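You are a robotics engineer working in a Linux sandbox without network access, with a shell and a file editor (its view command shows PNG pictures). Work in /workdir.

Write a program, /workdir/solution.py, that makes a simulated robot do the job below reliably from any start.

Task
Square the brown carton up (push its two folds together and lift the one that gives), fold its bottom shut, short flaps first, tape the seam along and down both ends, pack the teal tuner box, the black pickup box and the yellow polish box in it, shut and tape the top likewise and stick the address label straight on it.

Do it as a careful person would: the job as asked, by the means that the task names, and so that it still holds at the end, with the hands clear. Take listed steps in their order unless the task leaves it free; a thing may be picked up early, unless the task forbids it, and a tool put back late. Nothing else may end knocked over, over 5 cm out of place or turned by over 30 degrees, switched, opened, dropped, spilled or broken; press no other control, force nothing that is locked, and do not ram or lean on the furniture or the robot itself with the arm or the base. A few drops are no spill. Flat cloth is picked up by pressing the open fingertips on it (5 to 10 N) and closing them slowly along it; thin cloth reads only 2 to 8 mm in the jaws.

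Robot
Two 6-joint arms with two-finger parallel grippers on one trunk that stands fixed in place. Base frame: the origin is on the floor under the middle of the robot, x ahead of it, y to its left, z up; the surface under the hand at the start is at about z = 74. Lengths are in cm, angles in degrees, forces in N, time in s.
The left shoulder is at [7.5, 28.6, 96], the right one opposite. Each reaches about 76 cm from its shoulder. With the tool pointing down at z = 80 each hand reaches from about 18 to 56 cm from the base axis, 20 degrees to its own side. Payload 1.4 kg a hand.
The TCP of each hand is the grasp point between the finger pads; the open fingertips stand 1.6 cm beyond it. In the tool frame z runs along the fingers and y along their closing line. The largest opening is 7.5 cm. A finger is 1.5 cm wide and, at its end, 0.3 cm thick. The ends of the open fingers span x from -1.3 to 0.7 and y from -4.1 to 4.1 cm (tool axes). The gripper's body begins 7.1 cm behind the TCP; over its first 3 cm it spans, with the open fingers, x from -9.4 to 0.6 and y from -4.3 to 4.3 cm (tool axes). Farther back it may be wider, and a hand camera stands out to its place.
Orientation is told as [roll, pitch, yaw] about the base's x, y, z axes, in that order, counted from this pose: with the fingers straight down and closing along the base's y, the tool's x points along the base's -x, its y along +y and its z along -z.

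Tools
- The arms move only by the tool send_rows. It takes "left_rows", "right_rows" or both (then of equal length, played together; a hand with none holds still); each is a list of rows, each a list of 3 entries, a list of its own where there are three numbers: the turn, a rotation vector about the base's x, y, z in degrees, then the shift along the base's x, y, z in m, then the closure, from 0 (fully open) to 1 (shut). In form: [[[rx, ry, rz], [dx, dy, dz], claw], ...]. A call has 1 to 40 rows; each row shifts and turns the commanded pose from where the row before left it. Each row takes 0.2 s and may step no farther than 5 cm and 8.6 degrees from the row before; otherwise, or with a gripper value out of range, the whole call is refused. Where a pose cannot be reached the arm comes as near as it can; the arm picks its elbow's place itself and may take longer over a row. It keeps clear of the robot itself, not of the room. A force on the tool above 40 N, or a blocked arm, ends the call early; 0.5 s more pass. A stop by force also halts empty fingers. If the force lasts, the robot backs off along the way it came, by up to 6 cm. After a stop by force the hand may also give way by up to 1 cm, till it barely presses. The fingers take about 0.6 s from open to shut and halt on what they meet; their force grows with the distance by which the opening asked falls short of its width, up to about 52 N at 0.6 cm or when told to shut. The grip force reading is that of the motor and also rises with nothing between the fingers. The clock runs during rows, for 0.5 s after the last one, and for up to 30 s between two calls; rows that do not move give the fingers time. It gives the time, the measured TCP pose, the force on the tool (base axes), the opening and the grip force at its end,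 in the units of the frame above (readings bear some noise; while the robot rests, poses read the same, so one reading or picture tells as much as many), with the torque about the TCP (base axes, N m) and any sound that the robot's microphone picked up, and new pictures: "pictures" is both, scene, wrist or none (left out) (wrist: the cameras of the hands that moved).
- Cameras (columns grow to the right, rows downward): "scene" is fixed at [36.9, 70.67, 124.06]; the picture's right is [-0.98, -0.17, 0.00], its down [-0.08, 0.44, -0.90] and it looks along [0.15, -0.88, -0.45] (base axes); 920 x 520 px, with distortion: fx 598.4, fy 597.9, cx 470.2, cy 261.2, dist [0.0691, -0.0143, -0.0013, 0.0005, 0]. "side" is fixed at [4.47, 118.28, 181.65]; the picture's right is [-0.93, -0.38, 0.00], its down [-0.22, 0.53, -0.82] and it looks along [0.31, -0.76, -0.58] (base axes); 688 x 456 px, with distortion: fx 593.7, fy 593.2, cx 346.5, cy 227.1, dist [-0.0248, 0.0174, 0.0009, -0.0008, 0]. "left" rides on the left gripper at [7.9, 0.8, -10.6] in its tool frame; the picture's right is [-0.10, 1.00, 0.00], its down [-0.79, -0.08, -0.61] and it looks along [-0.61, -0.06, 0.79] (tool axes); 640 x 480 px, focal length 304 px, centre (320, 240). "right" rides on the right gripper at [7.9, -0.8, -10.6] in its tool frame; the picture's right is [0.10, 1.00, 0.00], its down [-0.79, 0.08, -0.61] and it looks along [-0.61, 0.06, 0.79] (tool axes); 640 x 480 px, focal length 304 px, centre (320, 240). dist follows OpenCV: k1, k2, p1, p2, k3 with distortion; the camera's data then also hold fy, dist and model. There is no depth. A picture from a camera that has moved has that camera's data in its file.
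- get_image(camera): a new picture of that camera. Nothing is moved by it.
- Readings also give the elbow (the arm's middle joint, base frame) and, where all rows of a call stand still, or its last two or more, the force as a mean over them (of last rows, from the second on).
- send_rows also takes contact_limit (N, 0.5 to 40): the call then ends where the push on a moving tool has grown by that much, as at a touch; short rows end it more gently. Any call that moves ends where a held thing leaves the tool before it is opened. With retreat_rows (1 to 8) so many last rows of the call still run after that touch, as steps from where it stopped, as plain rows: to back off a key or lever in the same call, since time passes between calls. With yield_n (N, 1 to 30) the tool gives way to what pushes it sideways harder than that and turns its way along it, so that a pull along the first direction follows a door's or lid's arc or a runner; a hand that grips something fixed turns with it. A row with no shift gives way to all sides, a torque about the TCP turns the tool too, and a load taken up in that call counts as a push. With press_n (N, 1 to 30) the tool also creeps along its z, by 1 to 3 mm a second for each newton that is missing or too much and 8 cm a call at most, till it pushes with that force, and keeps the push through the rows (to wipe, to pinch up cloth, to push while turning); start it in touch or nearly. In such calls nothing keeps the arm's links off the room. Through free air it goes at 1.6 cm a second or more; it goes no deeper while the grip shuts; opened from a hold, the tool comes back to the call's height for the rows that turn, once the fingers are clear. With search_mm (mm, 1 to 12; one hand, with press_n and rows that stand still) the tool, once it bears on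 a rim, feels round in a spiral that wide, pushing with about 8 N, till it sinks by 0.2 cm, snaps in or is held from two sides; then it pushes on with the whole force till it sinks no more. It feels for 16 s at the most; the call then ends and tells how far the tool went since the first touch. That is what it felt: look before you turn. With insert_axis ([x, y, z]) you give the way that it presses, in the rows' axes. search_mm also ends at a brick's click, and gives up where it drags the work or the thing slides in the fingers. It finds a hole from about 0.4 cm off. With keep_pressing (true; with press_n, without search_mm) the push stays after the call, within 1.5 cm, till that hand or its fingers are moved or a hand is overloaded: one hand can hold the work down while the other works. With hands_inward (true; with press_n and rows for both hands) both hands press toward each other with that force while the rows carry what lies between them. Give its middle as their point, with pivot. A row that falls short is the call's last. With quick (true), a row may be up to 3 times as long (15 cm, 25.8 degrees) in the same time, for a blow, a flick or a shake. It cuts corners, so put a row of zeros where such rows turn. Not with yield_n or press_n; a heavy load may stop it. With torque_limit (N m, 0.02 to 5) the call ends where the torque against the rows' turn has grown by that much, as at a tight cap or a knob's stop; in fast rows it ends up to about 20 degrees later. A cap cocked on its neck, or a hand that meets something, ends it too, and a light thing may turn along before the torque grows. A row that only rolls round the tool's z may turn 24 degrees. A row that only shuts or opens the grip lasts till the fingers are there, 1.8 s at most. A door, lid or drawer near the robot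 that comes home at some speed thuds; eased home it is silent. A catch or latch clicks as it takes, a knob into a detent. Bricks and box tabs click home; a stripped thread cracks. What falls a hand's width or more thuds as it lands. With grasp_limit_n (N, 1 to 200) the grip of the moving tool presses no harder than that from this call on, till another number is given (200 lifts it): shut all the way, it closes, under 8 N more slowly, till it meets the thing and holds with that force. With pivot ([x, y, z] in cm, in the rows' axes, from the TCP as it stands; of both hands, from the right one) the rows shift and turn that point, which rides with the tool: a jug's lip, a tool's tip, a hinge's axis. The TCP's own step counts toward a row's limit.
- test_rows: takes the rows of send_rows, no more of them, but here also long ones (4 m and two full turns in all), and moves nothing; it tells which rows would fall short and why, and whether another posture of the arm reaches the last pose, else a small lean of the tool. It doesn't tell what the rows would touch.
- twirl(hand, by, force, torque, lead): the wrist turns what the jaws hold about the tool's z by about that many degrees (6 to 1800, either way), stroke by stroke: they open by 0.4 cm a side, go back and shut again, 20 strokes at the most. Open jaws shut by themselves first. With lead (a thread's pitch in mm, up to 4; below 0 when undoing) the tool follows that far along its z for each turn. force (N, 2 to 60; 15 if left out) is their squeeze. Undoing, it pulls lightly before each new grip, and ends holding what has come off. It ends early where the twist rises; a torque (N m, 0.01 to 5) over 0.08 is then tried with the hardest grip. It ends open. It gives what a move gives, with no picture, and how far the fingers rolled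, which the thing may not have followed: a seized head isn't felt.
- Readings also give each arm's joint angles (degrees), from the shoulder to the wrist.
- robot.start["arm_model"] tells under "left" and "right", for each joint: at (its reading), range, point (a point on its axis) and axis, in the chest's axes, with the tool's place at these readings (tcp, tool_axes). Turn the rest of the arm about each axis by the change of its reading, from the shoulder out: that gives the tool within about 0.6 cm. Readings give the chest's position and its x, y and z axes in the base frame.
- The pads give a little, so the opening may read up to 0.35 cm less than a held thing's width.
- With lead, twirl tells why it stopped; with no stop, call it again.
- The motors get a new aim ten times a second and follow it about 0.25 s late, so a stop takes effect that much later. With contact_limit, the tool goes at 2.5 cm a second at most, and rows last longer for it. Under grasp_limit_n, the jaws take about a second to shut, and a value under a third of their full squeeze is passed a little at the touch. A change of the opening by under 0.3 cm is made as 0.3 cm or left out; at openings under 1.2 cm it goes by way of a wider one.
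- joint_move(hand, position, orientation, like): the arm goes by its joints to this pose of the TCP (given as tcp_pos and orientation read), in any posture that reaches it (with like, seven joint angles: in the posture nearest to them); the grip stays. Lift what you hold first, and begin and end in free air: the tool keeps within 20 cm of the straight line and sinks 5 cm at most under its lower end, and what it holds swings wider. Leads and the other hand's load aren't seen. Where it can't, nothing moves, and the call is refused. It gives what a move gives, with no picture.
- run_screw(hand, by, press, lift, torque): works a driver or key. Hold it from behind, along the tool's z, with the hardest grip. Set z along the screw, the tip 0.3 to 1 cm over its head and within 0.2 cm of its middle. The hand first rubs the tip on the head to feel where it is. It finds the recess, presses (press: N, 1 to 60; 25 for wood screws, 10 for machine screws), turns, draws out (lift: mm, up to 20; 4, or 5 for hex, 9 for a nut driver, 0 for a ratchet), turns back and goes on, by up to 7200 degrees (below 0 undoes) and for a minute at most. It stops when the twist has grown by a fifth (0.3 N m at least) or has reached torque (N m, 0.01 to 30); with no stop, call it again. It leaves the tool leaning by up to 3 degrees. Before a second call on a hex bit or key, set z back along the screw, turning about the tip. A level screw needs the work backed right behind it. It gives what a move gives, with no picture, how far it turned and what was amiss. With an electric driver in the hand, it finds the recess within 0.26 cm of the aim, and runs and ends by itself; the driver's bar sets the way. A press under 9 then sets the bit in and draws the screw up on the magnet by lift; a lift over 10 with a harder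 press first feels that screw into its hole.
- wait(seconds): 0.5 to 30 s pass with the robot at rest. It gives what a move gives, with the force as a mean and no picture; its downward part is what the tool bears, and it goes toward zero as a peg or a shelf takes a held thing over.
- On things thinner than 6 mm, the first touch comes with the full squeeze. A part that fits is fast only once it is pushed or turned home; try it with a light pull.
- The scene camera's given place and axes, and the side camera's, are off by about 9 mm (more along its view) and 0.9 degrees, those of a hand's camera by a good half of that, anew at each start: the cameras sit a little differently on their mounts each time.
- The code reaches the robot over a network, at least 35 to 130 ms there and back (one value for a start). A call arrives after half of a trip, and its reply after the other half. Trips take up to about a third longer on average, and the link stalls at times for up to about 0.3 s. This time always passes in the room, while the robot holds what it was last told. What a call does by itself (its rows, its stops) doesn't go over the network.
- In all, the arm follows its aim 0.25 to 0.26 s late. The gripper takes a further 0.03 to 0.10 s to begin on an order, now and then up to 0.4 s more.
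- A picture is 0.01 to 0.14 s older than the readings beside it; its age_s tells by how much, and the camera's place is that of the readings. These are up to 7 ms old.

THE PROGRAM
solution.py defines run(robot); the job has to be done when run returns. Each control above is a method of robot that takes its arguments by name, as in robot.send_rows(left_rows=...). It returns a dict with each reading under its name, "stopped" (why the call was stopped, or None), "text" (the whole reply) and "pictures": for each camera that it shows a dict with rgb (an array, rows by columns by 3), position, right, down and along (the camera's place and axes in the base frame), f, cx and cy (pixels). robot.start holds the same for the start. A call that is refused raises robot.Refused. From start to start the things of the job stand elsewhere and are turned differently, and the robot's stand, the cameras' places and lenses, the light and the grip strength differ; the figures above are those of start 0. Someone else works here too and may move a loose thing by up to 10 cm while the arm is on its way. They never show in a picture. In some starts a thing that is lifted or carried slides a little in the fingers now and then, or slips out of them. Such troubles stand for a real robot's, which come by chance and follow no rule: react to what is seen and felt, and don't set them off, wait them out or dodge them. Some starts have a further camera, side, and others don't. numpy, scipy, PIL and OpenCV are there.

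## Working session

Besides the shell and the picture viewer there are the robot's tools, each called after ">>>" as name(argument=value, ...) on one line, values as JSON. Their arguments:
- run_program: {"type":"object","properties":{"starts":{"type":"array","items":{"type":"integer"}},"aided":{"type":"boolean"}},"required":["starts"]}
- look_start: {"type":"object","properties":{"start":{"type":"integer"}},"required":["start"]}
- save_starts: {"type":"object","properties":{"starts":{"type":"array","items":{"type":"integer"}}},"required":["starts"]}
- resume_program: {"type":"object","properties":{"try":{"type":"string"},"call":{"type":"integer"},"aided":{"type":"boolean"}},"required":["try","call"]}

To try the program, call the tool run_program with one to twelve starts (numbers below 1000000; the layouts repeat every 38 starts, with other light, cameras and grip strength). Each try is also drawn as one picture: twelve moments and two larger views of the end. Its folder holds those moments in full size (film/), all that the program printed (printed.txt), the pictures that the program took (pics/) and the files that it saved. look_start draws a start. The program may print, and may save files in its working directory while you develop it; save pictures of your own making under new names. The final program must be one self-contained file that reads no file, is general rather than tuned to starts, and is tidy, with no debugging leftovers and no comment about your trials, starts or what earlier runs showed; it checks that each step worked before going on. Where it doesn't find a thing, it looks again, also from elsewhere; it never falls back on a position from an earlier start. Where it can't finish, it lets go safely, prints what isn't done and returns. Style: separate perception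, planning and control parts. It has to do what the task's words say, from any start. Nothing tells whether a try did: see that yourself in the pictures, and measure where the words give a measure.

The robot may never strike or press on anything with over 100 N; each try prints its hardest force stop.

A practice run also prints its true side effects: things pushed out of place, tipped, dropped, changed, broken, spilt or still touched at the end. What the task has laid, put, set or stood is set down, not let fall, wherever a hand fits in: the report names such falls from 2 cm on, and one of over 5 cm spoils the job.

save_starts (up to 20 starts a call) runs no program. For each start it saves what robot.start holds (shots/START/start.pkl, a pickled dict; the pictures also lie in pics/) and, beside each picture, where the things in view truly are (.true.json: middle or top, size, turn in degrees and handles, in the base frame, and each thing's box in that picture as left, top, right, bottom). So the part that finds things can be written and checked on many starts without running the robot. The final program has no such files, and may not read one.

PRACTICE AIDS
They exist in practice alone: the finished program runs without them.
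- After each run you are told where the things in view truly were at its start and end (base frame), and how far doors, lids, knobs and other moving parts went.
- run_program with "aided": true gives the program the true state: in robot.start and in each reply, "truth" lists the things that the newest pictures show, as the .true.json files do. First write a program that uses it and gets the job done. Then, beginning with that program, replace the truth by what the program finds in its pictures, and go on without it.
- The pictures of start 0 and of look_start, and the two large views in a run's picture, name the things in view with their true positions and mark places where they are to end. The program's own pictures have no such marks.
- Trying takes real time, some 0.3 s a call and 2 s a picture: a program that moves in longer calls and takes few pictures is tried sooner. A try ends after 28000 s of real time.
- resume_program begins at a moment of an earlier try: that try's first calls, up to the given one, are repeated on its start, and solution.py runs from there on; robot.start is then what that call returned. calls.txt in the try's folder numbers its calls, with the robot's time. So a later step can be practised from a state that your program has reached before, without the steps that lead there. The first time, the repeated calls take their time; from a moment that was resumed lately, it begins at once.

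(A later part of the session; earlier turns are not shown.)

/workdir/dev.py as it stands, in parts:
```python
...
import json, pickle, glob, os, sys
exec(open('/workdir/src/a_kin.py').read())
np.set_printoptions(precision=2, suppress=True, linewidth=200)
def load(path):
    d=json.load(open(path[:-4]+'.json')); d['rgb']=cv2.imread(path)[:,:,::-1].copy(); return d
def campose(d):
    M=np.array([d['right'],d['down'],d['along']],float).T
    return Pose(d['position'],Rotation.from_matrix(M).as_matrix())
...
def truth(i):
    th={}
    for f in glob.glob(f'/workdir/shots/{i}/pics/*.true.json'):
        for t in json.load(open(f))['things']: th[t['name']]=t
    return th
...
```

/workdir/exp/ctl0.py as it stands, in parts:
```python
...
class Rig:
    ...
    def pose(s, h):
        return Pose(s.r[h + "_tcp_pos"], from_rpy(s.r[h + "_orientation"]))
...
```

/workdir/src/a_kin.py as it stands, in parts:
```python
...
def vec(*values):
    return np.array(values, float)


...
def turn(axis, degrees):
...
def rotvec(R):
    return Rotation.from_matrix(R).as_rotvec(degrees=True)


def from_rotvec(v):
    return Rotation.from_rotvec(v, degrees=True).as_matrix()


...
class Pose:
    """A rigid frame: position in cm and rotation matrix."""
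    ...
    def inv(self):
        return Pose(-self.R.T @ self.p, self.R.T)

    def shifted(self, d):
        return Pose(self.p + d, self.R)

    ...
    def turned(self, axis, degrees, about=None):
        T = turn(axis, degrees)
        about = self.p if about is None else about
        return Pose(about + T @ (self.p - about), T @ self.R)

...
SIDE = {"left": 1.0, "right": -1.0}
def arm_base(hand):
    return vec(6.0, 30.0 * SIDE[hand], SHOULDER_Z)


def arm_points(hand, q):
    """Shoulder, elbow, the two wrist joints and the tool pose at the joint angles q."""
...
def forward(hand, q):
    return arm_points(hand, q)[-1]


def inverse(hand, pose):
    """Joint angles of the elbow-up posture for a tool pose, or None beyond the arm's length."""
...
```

```bash
cd /workdir && cat > /tmp/model.py <<'EOF'
exec(open('/workdir/dev.py').read())
run=sys.argv[1]
D=pickle.load(open(run+'/calib.pkl','rb')); Pp,PR,H,good,Xp,nobs=pickle.load(open(run+'/ba.pkl','rb')); N=len(D)
mount={h:[Pose(*d['pose']).inv()@campose(d['pic']) for d in D if d['hand']==h] for h in SIDE}
mount={h:Pose(np.mean([m.p for m in M],0),Rotation.from_matrix([m.R for m in M]).mean().as_matrix()) for h,M in mount.items()}
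print({h:(m.p,rotvec(m.R)) for h,m in mount.items()})
def U(h,q):
    s,e,w,c,P=arm_points(h,q); return 9.81/100*(1.4*(s+e)[2]/2+1.0*(e+w)[2]/2+0.45*w[2]+0.4*c[2]+0.7*P(-3.5,0,-9)[2])
tau=np.array([[(U(d['hand'],d['q']+0.01*np.eye(6)[j])-U(d['hand'],d['q']))/math.radians(0.01) for j in range(6)] for d in D])
print('tau range',tau.min(0),tau.max(0))
Q=np.array([d['q'] for d in D]); mv=np.sign(Q-np.array([d['qprev'] for d in D]))
feats={'off':np.ones((N,6)),'tau':tau,'sgn':np.tanh(tau/0.05),'mv':mv,'gain':(Q-Q.mean(0))/60,'sin':np.sin(np.radians(Q)),'cos':np.cos(np.radians(Q)),'sin2':np.sin(np.radians(2*Q)),'cos2':np.cos(np.radians(2*Q))}
Cn=np.linalg.inv(H+np.diag(np.tile([1]*3+[200]*3,N)))+np.diag(np.tile([0.04**2]*3+[math.radians(0.08)**2]*3,N))
Lw=np.linalg.cholesky(np.linalg.inv(Cn)).T
def fit(names,show=False,base=False):
    k=len(names); n=6*k+6+(6 if base else 0)
    def res(x,raw=False):
        out=[]
        G=from_rotvec(x[-4:-1])
        for i,d in enumerate(D):
            h=d['hand']; y=x[:n] if h=='left' else x[n:2*n]
            q=d['q']+sum(y[6*a:6*a+6]*feats[f][i] for a,f in enumerate(names))
            C=forward(h,q)@Pose(mount[h].p+y[6*k:6*k+3],from_rotvec(y[6*k+3:6*k+6])@mount[h].R)
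            if base: C=C.turned(y[-3:]+1e-9,np.linalg.norm(y[-3:]),arm_base(h)).shifted(y[-6:-3])
            p=G@(Pp[i]-[45,0,90])*(1+x[-1]/100)+[45,0,90]+x[-7:-4]
            out.append(np.r_[C.p-p,np.radians(rotvec(C.R@(G@PR[i]).T))])
        out=np.array(out)
        return out if raw else np.r_[Lw@out.ravel(),x/3]
    s=least_squares(res,np.zeros(2*n+7),max_nfev=6); o=res(s.x,True); g=good>100
    print(names,base,'chi',round(2*s.cost/(6*N),2),'rms pos',np.sqrt((o[g,:3]**2).mean(0)),'rot',np.degrees(np.sqrt((o[g,3:]**2).mean(0))))
    if show:
        sd=np.sqrt(np.diag(np.linalg.inv(s.jac.T@s.jac)))
        for hi,h in enumerate(SIDE):
            for a,f in enumerate(names+['mount']+(['base'] if base else [])): print('   ',h,f,s.x[hi*n+6*a:hi*n+6*a+6],'+-',sd[hi*n+6*a:hi*n+6*a+6])
        print('    gauge',s.x[-7:])
fit(['off'],True); fit(['off','tau'],True); fit(['off','sgn']); fit(['off','mv']); fit(['off','gain']); fit(['off','sin','cos']); fit(['off'],base=True); fit(['off','tau','sgn','mv','gain'],True)
EOF
python3 /tmp/model.py runs/030_start35 > /tmp/a.txt & python3 /tmp/model.py runs/030_start12 > /tmp/b.txt; wait; cat /tmp/a.txt /tmp/b.txt
```

```text
{'left': (array([  7.96,   0.71, -10.7 ]), array([-28.42, -31.34,  91.81])), 'right': (array([  7.93,  -0.79, -10.6 ]), array([-30.56, -27.69,  81.16]))}
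tau range [  0.   -12.72  -5.71  -0.83  -0.23  -0.04] [ 0.   -3.48 -4.73  0.14  0.33  0.04]
['off'] False chi 1.77 rms pos [0.06 0.07 0.06] rot [0.16 0.15 0.14]
    left off [ 1.07  1.43 -0.42 -1.16 -0.36  0.06] +- [0.04 0.06 0.1  0.08 0.03 2.1 ]
    left mount [-0.35 -0.03 -0.37  0.37  0.17 -0.06] +- [0.03 0.44 0.03 0.02 0.03 2.1 ]
    right off [-0.56  1.19  0.4   0.78  1.27 -2.44] +- [0.04 0.06 0.1  0.09 0.03 2.1 ]
    right mount [ 0.05 -0.25 -0.11  0.12  0.15 -2.39] +- [0.04 0.45 0.03 0.02 0.02 2.1 ]
    gauge [ 0.06 -0.92 -0.65 -0.42  0.62  0.04  0.52]
['off', 'tau'] False chi 1.21 rms pos [0.06 0.06 0.05] rot [0.09 0.11 0.12]
    left off [ 1.05  1.13  0.02 -1.18 -0.35  0.11] +- [0.04 0.11 0.31 0.09 0.03 2.1 ]
    left tau [-0.   -0.03  0.05 -0.39 -1.5  -3.17] +- [3.   0.01 0.06 0.09 0.15 0.85]
    left mount [-0.33 -0.03 -0.13  0.38  0.09 -0.1 ] +- [0.03 0.44 0.04 0.03 0.03 2.1 ]
    right off [-0.46  1.17  0.05  0.71  1.23 -2.41] +- [0.04 0.11 0.29 0.1  0.03 2.1 ]
    right tau [ 0.   -0.01 -0.07 -0.45 -1.13 -1.08] +- [3.   0.01 0.06 0.08 0.12 0.8 ]
    right mount [ 0.07 -0.25  0.12  0.07  0.13 -2.35] +- [0.04 0.45 0.03 0.02 0.02 2.1 ]
    gauge [ 0.   -0.86 -0.95 -0.41  0.86  0.11  0.46]
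['off', 'sgn'] False chi 1.24 rms pos [0.06 0.06 0.05] rot [0.1  0.12 0.12]
['off', 'mv'] False chi 1.41 rms pos [0.06 0.07 0.05] rot [0.14 0.13 0.11]
['off', 'gain'] False chi 1.28 rms pos [0.06 0.06 0.05] rot [0.1  0.12 0.12]
['off', 'sin', 'cos'] False chi 1.19 rms pos [0.05 0.06 0.05] rot [0.1  0.12 0.11]
['off'] True chi 1.38 rms pos [0.05 0.06 0.06] rot [0.15 0.14 0.14]
['off', 'tau', 'sgn', 'mv', 'gain'] False chi 0.81 rms pos [0.05 0.05 0.04] rot [0.08 0.09 0.1 ]
    left off [ 1.    0.06 -0.06 -1.01 -0.39  0.08] +- [0.06 2.13 2.13 0.16 0.04 2.1 ]
    left tau [ 0.   -0.15  0.06 -0.33 -0.23  0.68] +- [3.   0.06 0.08 0.22 0.98 2.96]
    left sgn [ 0.   -0.06  0.06 -0.1  -0.15 -0.25] +- [3.   2.13 2.13 0.03 0.05 0.18]
    left mv [-0.   -0.07 -0.02 -0.02 -0.04 -0.06] +- [0.01 0.02 0.02 0.02 0.02 0.02]
    left gain [ 0.15 -0.44  0.36  0.2  -0.04  0.06] +- [0.07 0.45 0.11 0.2  0.46 0.03]
    left mount [-0.28 -0.03 -0.09  0.38  0.1  -0.07] +- [0.03 0.44 0.04 0.03 0.05 2.1 ]
    right off [-0.52  0.31 -0.14  0.79  1.28 -2.42] +- [0.06 2.14 2.14 0.17 0.04 2.1 ]
    right tau [-0.   -0.08 -0.1  -0.42 -0.99  0.07] +- [3.   0.07 0.1  0.18 0.85 2.95]
    right sgn [-0.   -0.31  0.14 -0.13 -0.05 -0.07] +- [3.   2.14 2.14 0.04 0.04 0.18]
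    right mv [-0.05 -0.1  -0.04 -0.01 -0.06 -0.07] +- [0.01 0.03 0.03 0.02 0.02 0.02]
    right gain [ 0.24 -0.01  0.34  0.28  0.21 -0.  ] +- [0.07 0.53 0.11 0.16 0.41 0.03]
    right mount [ 0.1  -0.26  0.13  0.03  0.17 -2.36] +- [0.04 0.46 0.04 0.03 0.04 2.1 ]
    gauge [ 0.04 -0.89 -0.92 -0.46  0.86  0.08  0.71]
{'left': (array([  7.98,   0.76, -10.69]), array([-28.5 , -31.34,  91.79])), 'right': (array([  7.94,  -0.8 , -10.62]), array([-30.63, -27.7 ,  81.1 ]))}
tau range [  0.   -12.63  -5.72  -0.83  -0.24  -0.04] [ 0.   -3.53 -4.73  0.15  0.33  0.04]
['off'] False chi 2.37 rms pos [0.07 0.08 0.07] rot [0.2  0.2  0.15]
    left off [ 0.46  0.99  0.03  0.46  0.85 -0.34] +- [0.04 0.06 0.1  0.09 0.03 2.1 ]
    left mount [-0.4   0.42 -0.14  0.3   0.16  0.25] +- [0.05 0.44 0.03 0.02 0.02 2.1 ]
    right off [ 0.02  0.99 -0.14  1.08  0.38 -1.22] +- [0.04 0.06 0.1  0.09 0.03 2.1 ]
    right mount [-0.12 -0.1  -0.74  0.75  0.54 -1.19] +- [0.04 0.45 0.03 0.02 0.02 2.1 ]
    gauge [-0.12 -0.22 -0.35 -0.61  1.15 -0.14  1.08]
['off', 'tau'] False chi 1.51 rms pos [0.07 0.07 0.06] rot [0.12 0.17 0.13]
    left off [ 0.47  0.83 -0.07  0.4   0.81 -0.31] +- [0.04 0.11 0.31 0.09 0.03 2.1 ]
    left tau [ 0.   -0.02 -0.04 -0.44 -0.95 -3.06] +- [3.   0.01 0.06 0.08 0.14 0.81]
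    left mount [-0.38  0.43  0.07  0.29  0.12  0.22] +- [0.05 0.44 0.04 0.02 0.02 2.1 ]
    right off [ 0.06  0.94 -0.2   1.07  0.36 -1.19] +- [0.04 0.1  0.28 0.1  0.03 2.1 ]
    right tau [-0.   -0.01 -0.   -0.54 -1.63 -1.66] +- [3.   0.01 0.05 0.08 0.11 0.74]
    right mount [-0.11 -0.1  -0.51  0.69  0.51 -1.16] +- [0.04 0.45 0.03 0.02 0.02 2.1 ]
    gauge [-0.17 -0.2  -0.62 -0.59  1.38 -0.14  0.97]
['off', 'sgn'] False chi 1.61 rms pos [0.07 0.07 0.06] rot [0.15 0.14 0.14]
['off', 'mv'] False chi 1.71 rms pos [0.06 0.06 0.06] rot [0.15 0.17 0.12]
['off', 'gain'] False chi 1.69 rms pos [0.07 0.07 0.06] rot [0.13 0.17 0.13]
['off', 'sin', 'cos'] False chi 1.6 rms pos [0.07 0.07 0.06] rot [0.12 0.16 0.13]
['off'] True chi 1.85 rms pos [0.05 0.07 0.06] rot [0.17 0.15 0.15]
['off', 'tau', 'sgn', 'mv', 'gain'] False chi 0.98 rms pos [0.05 0.07 0.05] rot [0.13 0.13 0.11]
    left off [ 0.46 -0.01  0.1   0.25  0.78 -0.34] +- [0.05 2.14 2.13 0.15 0.04 2.1 ]
    left tau [ 0.   -0.14  0.06 -0.86  0.07  0.35] +- [3.   0.06 0.08 0.21 0.95 2.96]
    left sgn [ 0.    0.01 -0.1  -0.11 -0.15 -0.18] +- [3.   2.14 2.13 0.03 0.05 0.18]
    left mv [-0.08 -0.03 -0.02  0.   -0.05 -0.08] +- [0.01 0.02 0.02 0.02 0.02 0.02]
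    left gain [ 0.2  -0.56  0.47  0.67  0.08  0.07] +- [0.06 0.47 0.11 0.19 0.44 0.03]
    left mount [-0.36  0.43  0.11  0.29  0.13  0.25] +- [0.05 0.44 0.04 0.03 0.04 2.1 ]
    right off [-0.07  0.16 -0.3   1.05  0.38 -1.2 ] +- [0.06 2.14 2.13 0.16 0.04 2.1 ]
    right tau [ 0.   -0.09 -0.06 -0.61 -0.71 -0.91] +- [3.   0.06 0.09 0.16 0.82 2.94]
    right sgn [-0.   -0.16  0.3  -0.11 -0.08 -0.1 ] +- [3.   2.14 2.13 0.03 0.04 0.18]
    right mv [-0.06 -0.08 -0.04  0.   -0.11 -0.06] +- [0.01 0.02 0.03 0.02 0.02 0.02]
    right gain [ 0.28 -0.08  0.46  0.42  0.01  0.03] +- [0.06 0.44 0.1  0.15 0.39 0.03]
    right mount [-0.07 -0.12 -0.47  0.65  0.53 -1.18] +- [0.04 0.45 0.03 0.03 0.04 2.1 ]
    gauge [-0.09 -0.25 -0.65 -0.65  1.33 -0.19  1.21]
```

```bash
cd /workdir
cat > src/c_calib.py <<'EOF'


# ---------------------------------------------------------------- perception: the arms' own errors

CAMERA_MOUNT = {"left": Pose((7.95, 0.78, -10.65), from_rotvec((-28.45, -31.34, 91.8))),
                "right": Pose((7.95, -0.78, -10.65), from_rotvec((-30.6, -27.7, 81.12)))}
GRIPPER_OUTLINE = np.array([(228, 180), (252, 215), (250, 372), (290, 372), (294, 326), (372, 322), (364, 186),
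                            (396, 170), (456, 246), (528, 304), (558, 360), (512, 480), (118, 480), (115, 404),
                            (60, 345), (158, 272)])
GEAR_PLAY = vec(0.0, 0.11, 0.11, 0.11, 0.13, 0.0)
GEAR_GIVE = vec(0.0, 0.025, 0.03, 0.3, 0.3, 0.0)


def joint_axes(hand, q):
    """A point on each joint's axis, the axes and the tool pose."""
    s = SIDE[hand]
    shoulder, elbow, wrist, centre, tool = arm_points(hand, q)
    heading = turn(Z, -s * q[0])
    swing = heading @ turn(Y, q[1] + q[2] + q[3])[:, 0]
    points = np.array([arm_base(hand), shoulder, elbow, wrist, centre, centre])
    return points, np.array([-s * Z, heading[:, 1], heading[:, 1], heading[:, 1], -s * swing, -s * tool.R[:, 2]]), tool


def joint_torques(hand, q, force, at):
    """Torques in N m that a force on the tool puts on the joints."""
    points, axes, _ = joint_axes(hand, q)
    return (np.cross(at - points, force) * axes).sum(axis=1) / 100


def weight_torques(hand, q):
    points, axes, tool = joint_axes(hand, q)
    masses = ((2, 1.4, (points[1] + points[2]) / 2), (3, 1.0, (points[2] + points[3]) / 2), (3, 0.45, points[3]),
              (4, 0.4, points[4]), (6, 0.7, tool(-3.5, 0, -9)))
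    torques = np.zeros(6)
    for joints, mass, at in masses:
        lever = at - points[:joints]
        torques[:joints] += 0.0981 * mass * (lever[:, 0] * axes[:joints, 1] - lever[:, 1] * axes[:joints, 0])
    return torques


class ArmModel:
    """Links an arm's readings to where its tool and camera truly are."""

    SPREAD = vec(1.0, 1.0, 1.0, 1.0, 1.0, 3.0, 0.35, 0.35, 0.35, 0.4, 0.4, 0.4)

    def __init__(self, hand, errors=None):
        self.hand = hand
        self.errors = np.zeros(12) if errors is None else np.array(errors, float)
        nominal = CAMERA_MOUNT[hand]
        self.mount = Pose(nominal.p + self.errors[6:9], from_rotvec(self.errors[9:]) @ nominal.R)

    def joint_errors(self, q):
        torques = weight_torques(self.hand, q)
        return self.errors[:6] + GEAR_PLAY * np.tanh(torques / 0.05) + GEAR_GIVE * torques

    def tool(self, readings):
        return forward(self.hand, readings + self.joint_errors(readings))

    def camera(self, readings):
        return self.tool(readings) @ self.mount

    def readings(self, pose):
        q = inverse(self.hand, pose)
        return None if q is None else q - self.joint_errors(q)


class View:
    """One picture of a hand camera with the joint readings at which it was taken."""

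    def __init__(self, hand, picture, readings, model):
        self.hand = hand
        self.rgb = np.ascontiguousarray(picture["rgb"], np.uint8)
        self.f, self.centre = float(picture["f"]), vec(picture["cx"] - 0.5, picture["cy"] - 0.5)
        self.readings = readings
        self.pose = model.camera(readings)
        outline = GRIPPER_OUTLINE if hand == "left" else GRIPPER_OUTLINE * (-1, 1) + (640, 0)
        self.free = cv2.fillPoly(np.ones(self.rgb.shape[:2], np.uint8), [outline.astype(np.int32)], 0)

    def project(self, points):
        local = self.pose.inv()(points)
        return self.centre + self.f * local[..., :2] / np.maximum(local[..., 2:], 0.5)

    def local_rays(self, pixels):
        flat = (np.asarray(pixels, float) - self.centre) / self.f
        rays = np.concatenate([flat, np.ones(flat.shape[:-1] + (1,))], axis=-1)
        return rays / np.linalg.norm(rays, axis=-1, keepdims=True)


def match_features(views):
    """Corresponding points of all pairs of views: the views' numbers and the rays in the cameras' frames."""
    sift = cv2.SIFT_create(1500, contrastThreshold=0.012)
    rays, codes = [], []
    for view in views:
        spots, code = sift.detectAndCompute(cv2.cvtColor(view.rgb, cv2.COLOR_RGB2GRAY), view.free)
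        code = np.ones((0, 128), np.float32) if code is None else code
        rays.append(view.local_rays(np.reshape([spot.pt for spot in spots], (-1, 2)) - 0.25))
        codes.append(np.sqrt(code / code.sum(axis=1, keepdims=True)))
    found = []
    for i, j in itertools.combinations(range(len(views)), 2):
        if min(len(codes[i]), len(codes[j])) < 20:
            continue
        likeness = codes[i] @ codes[j].T
        rows, best, back = np.arange(len(likeness)), likeness.argmax(axis=1), likeness.argmax(axis=0)
        first = 1 - likeness[rows, best]
        likeness[rows, best] = 0
        keep = rows[(first < 0.6 * (1 - likeness.max(axis=1))) & (back[best] == rows)]
        if len(keep) >= 12:
            found.append(np.column_stack([np.full(len(keep), i), np.full(len(keep), j), rays[i][keep], rays[j][best[keep]]]))
    found = np.vstack(found) if found else np.zeros((0, 8))
    return found[:, 0].astype(int), found[:, 1].astype(int), found[:, 2:5], found[:, 5:]


def ray_misses(cameras, matches):
    """By what angle matched rays miss each other, and how that changes with both cameras' poses."""
    i, j, a, b = matches
    places, axes = np.array([c.p for c in cameras]), np.array([c.R for c in cameras])
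    a, b = np.einsum("nij,nj->ni", axes[i], a), np.einsum("nij,nj->ni", axes[j], b)
    base = places[j] - places[i]
    ta, bt, ab = np.cross(base, a), np.cross(b, base), np.cross(a, b)
    norm = np.sqrt((ta ** 2 + bt ** 2).sum(axis=1, keepdims=True)) + 1e-6
    miss = (base * ab).sum(axis=1, keepdims=True) / norm
    by_shift = ab / norm - miss * base / (base ** 2).sum(axis=1, keepdims=True)
    slopes = np.zeros((len(i), len(cameras), 6))
    slopes[np.arange(len(i)), i] = np.hstack([-by_shift, np.radians(np.cross(a, bt) / norm)])
    slopes[np.arange(len(i)), j] = np.hstack([by_shift, np.radians(np.cross(b, ta) / norm)])
    return miss[:, 0], slopes.reshape(len(i), -1)


def calibrate(views, matches):
    """Fits both arms' joint and camera errors to the matched rays. Returns the models and the sound matches."""
    count = len(views)
    spread = np.concatenate([ArmModel.SPREAD] * 2 + [vec(0.05, 0.05, 0.05, 0.1, 0.1, 0.1)] * count)
    chain = np.hstack([np.zeros((6 * count, 24)), np.eye(6 * count)])
    first = {hand: 12 * k for k, hand in enumerate(SIDE)}
    for n, view in enumerate(views):
        nominal = ArmModel(view.hand).camera(view.readings)
        for k, step in enumerate(np.eye(12) * 0.1):
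            moved = ArmModel(view.hand, step).camera(view.readings)
            chain[6 * n:6 * n + 6, first[view.hand] + k] = 10 * np.r_[moved.p - nominal.p, rotvec(moved.R @ nominal.R.T)]
    x = np.zeros(len(spread))
    for step in range(28):
        models = {hand: ArmModel(hand, x[k:k + 12]) for hand, k in first.items()}
        cameras = [models[view.hand].camera(view.readings) for view in views]
        cameras = [Pose(c.p + d[:3], from_rotvec(d[3:]) @ c.R) for c, d in zip(cameras, x[24:].reshape(-1, 6))]
        miss, slopes = ray_misses(cameras, matches)
        scale = max(0.0025, 0.1 * 0.8 ** step)
        weight = 1 / (1 + (miss / scale) ** 2) / scale
        slopes *= weight[:, None]
        normal = chain.T @ (slopes.T @ slopes) @ chain + np.diag(spread ** -2)
        x -= np.linalg.solve(normal, chain.T @ (slopes.T @ (miss * weight)) + x / spread ** 2)
    for view, camera in zip(views, cameras):
        view.pose = camera
    return models, tuple(part[np.abs(miss) < 0.003] for part in matches)


def triangulate(views, matches):
    """Places of those matched points that were seen from well apart."""
    i, j, a, b = matches
    places, axes = np.array([v.pose.p for v in views]), np.array([v.pose.R for v in views])
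    a, b = np.einsum("nij,nj->ni", axes[i], a), np.einsum("nij,nj->ni", axes[j], b)
    across = np.cross(a, b)
    size = (across ** 2).sum(axis=1)
    depth = (np.cross(places[j] - places[i], b) * across).sum(axis=1) / (size + 1e-12)
    return (places[i] + a * depth[:, None])[(size > 0.03) & (depth > 8) & (depth < 70)]
EOF
sed -i '1i import itertools' src/a_kin.py
sed -i "s|^exec(open('/workdir/src/a_kin.py').read())|for _f in ('a_kin','b_body','c_calib'): exec(open(f'/workdir/src/{_f}.py').read())|" dev.py
cat > /tmp/cal.py <<'EOF'
exec(open('/workdir/dev.py').read())
import time
run=sys.argv[1]
D=pickle.load(open(run+'/calib.pkl','rb'))
V=[View(d['hand'],d['pic'],d['q'],ArmModel(d['hand'])) for d in D]
t=time.time(); M=match_features(V); print('match',time.time()-t,len(M[0]))
full,good=calibrate(V,M); print('cal',time.time()-t,len(good[0]))
for h in SIDE: print(h,list(map(float,full[h].errors.round(3))))
pts=triangulate(V,good); T=pts[(np.abs(pts[:,2]-74)<1.5)]
hist,e=np.histogram(T[:,2],np.arange(72.5,75.6,0.1)); print(dict(zip(e.round(1).tolist(),hist.tolist())))
pickle.dump((M,{h:full[h].errors for h in SIDE},pts),open(run+'/full.pkl','wb'))
rng=np.random.default_rng(0)
for n in (5,7,9,12):
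  errs=[]
  for k in range(8):
    idx=np.r_[rng.choice(36,n,False),36+rng.choice(36,n,False)]; mp=np.full(72,-1); mp[idx]=np.arange(2*n)
    s=(mp[M[0]]>=0)&(mp[M[1]]>=0)
    m,_=calibrate([V[i] for i in idx],(mp[M[0][s]],mp[M[1][s]],M[2][s],M[3][s]))
    e=np.array([m[d['hand']].tool(d['q']).p-full[d['hand']].tool(d['q']).p for d in D]); errs.append((np.linalg.norm(e.mean(0)),np.sqrt(((e-e.mean(0))**2).sum(1).mean())))
  print(n,np.array(errs).T)
EOF
python3 /tmp/cal.py runs/030_start35 > /tmp/a.txt 2>&1 & python3 /tmp/cal.py runs/030_start12 > /tmp/b.txt 2>&1; wait; cat /tmp/a.txt /tmp/b.txt; python3 - <<'EOF'
exec(open('/workdir/dev.py').read())
print({t['foot_top_z'][0] for i in range(38) for n,t in truth(i).items() if 'box' in n and 'foot_top_z' in t})
EOF
```

```text
match 39.43217730522156 57973
cal 69.2216374874115 25564
left [1.088, 0.943, -0.416, -1.325, -0.392, 0.213, -0.312, -0.087, -0.202, 0.361, 0.111, 0.015]
right [-0.478, 0.852, 0.146, 0.735, 1.228, -4.6, 0.071, 0.222, 0.133, 0.118, 0.19, -0.146]
{72.5: 139, 72.6: 169, 72.7: 200, 72.8: 200, 72.9: 232, 73.0: 216, 73.1: 211, 73.2: 185, 73.3: 177, 73.4: 177, 73.5: 167, 73.6: 145, 73.7: 134, 73.8: 128, 73.9: 133, 74.0: 141, 74.1: 326, 74.2: 538, 74.3: 450, 74.4: 385, 74.5: 178, 74.6: 88, 74.7: 53, 74.8: 67, 74.9: 102, 75.0: 81, 75.1: 54, 75.2: 31, 75.3: 33, 75.4: 55}
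5 [[0.19 0.42 0.4  0.26 0.22 0.18 0.22 0.17]
 [0.21 0.27 0.17 0.18 0.11 0.16 0.3  0.1 ]]
7 [[0.17 0.12 0.1  0.13 0.15 0.13 0.12 0.14]
 [0.08 0.06 0.08 0.1  0.11 0.12 0.05 0.15]]
9 [[0.12 0.14 0.25 0.26 0.16 0.12 0.09 0.1 ]
 [0.09 0.13 0.1  0.12 0.06 0.13 0.05 0.12]]
12 [[0.16 0.12 0.13 0.06 0.12 0.15 0.08 0.1 ]
 [0.12 0.07 0.05 0.07 0.07 0.1  0.06 0.1 ]]
match 36.665159702301025 75092
cal 72.577139377594 37022
left [0.497, 0.579, -0.098, 0.394, 0.824, -0.568, -0.343, 0.342, -0.008, 0.246, 0.058, -0.092]
right [0.081, 0.661, -0.345, 0.974, 0.356, -2.313, -0.094, 0.115, -0.538, 0.677, 0.497, -0.072]
{72.5: 135, 72.6: 158, 72.7: 218, 72.8: 377, 72.9: 563, 73.0: 878, 73.1: 735, 73.2: 558, 73.3: 464, 73.4: 374, 73.5: 307, 73.6: 222, 73.7: 215, 73.8: 189, 73.9: 175, 74.0: 123, 74.1: 198, 74.2: 228, 74.3: 250, 74.4: 346, 74.5: 662, 74.6: 860, 74.7: 647, 74.8: 243, 74.9: 119, 75.0: 110, 75.1: 163, 75.2: 250, 75.3: 176, 75.4: 88}
5 [[0.27 0.08 0.09 0.17 0.38 0.24 0.23 0.22]
 [0.32 0.29 0.11 0.16 0.19 0.14 0.19 0.16]]
7 [[0.14 0.32 0.13 0.26 0.15 0.13 0.22 0.09]
 [0.08 0.13 0.09 0.1  0.09 0.06 0.1  0.07]]
9 [[0.24 0.14 0.1  0.05 0.18 0.2  0.08 0.11]
 [0.12 0.06 0.04 0.08 0.07 0.08 0.11 0.11]]
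12 [[0.23 0.13 0.05 0.11 0.09 0.1  0.06 0.11]
 [0.06 0.07 0.05 0.08 0.03 0.1  0.11 0.07]]
{74.0}
```

```bash
cd /workdir; ls; wc -l src/* exp/*; cat build.sh last.sh
```

```text
__pycache__
build.sh
dev.py
exp
last.sh
mont.py
pics
runs
shots
solution.py
src
start0
tools_summary.py
  155 src/a_kin.py
   42 src/b_body.py
  164 src/c_calib.py
    6 src/x_dev.py
  110 exp/ctl0.py
   15 exp/e1.py
   13 exp/e10.py
   47 exp/e11.py
   20 exp/e12.py
   22 exp/e13.py
   23 exp/e14.py
   28 exp/e15.py
   28 exp/e16.py
   20 exp/e17.py
   31 exp/e18.py
   17 exp/e2.py
   20 exp/e3.py
   20 exp/e4.py
   20 exp/e5.py
   43 exp/e6.py
   16 exp/e7.py
   32 exp/e8.py
   23 exp/e9.py
   23 exp/flipsearch.py
   25 exp/gunsearch.py
  963 total
#!/bin/bash
# build.sh files... -> solution.py
cd /workdir; cat "$@" > solution.py; python3 -m py_compile solution.py
#!/bin/bash
ls -d /workdir/runs/*/ | sort | tail -1
```

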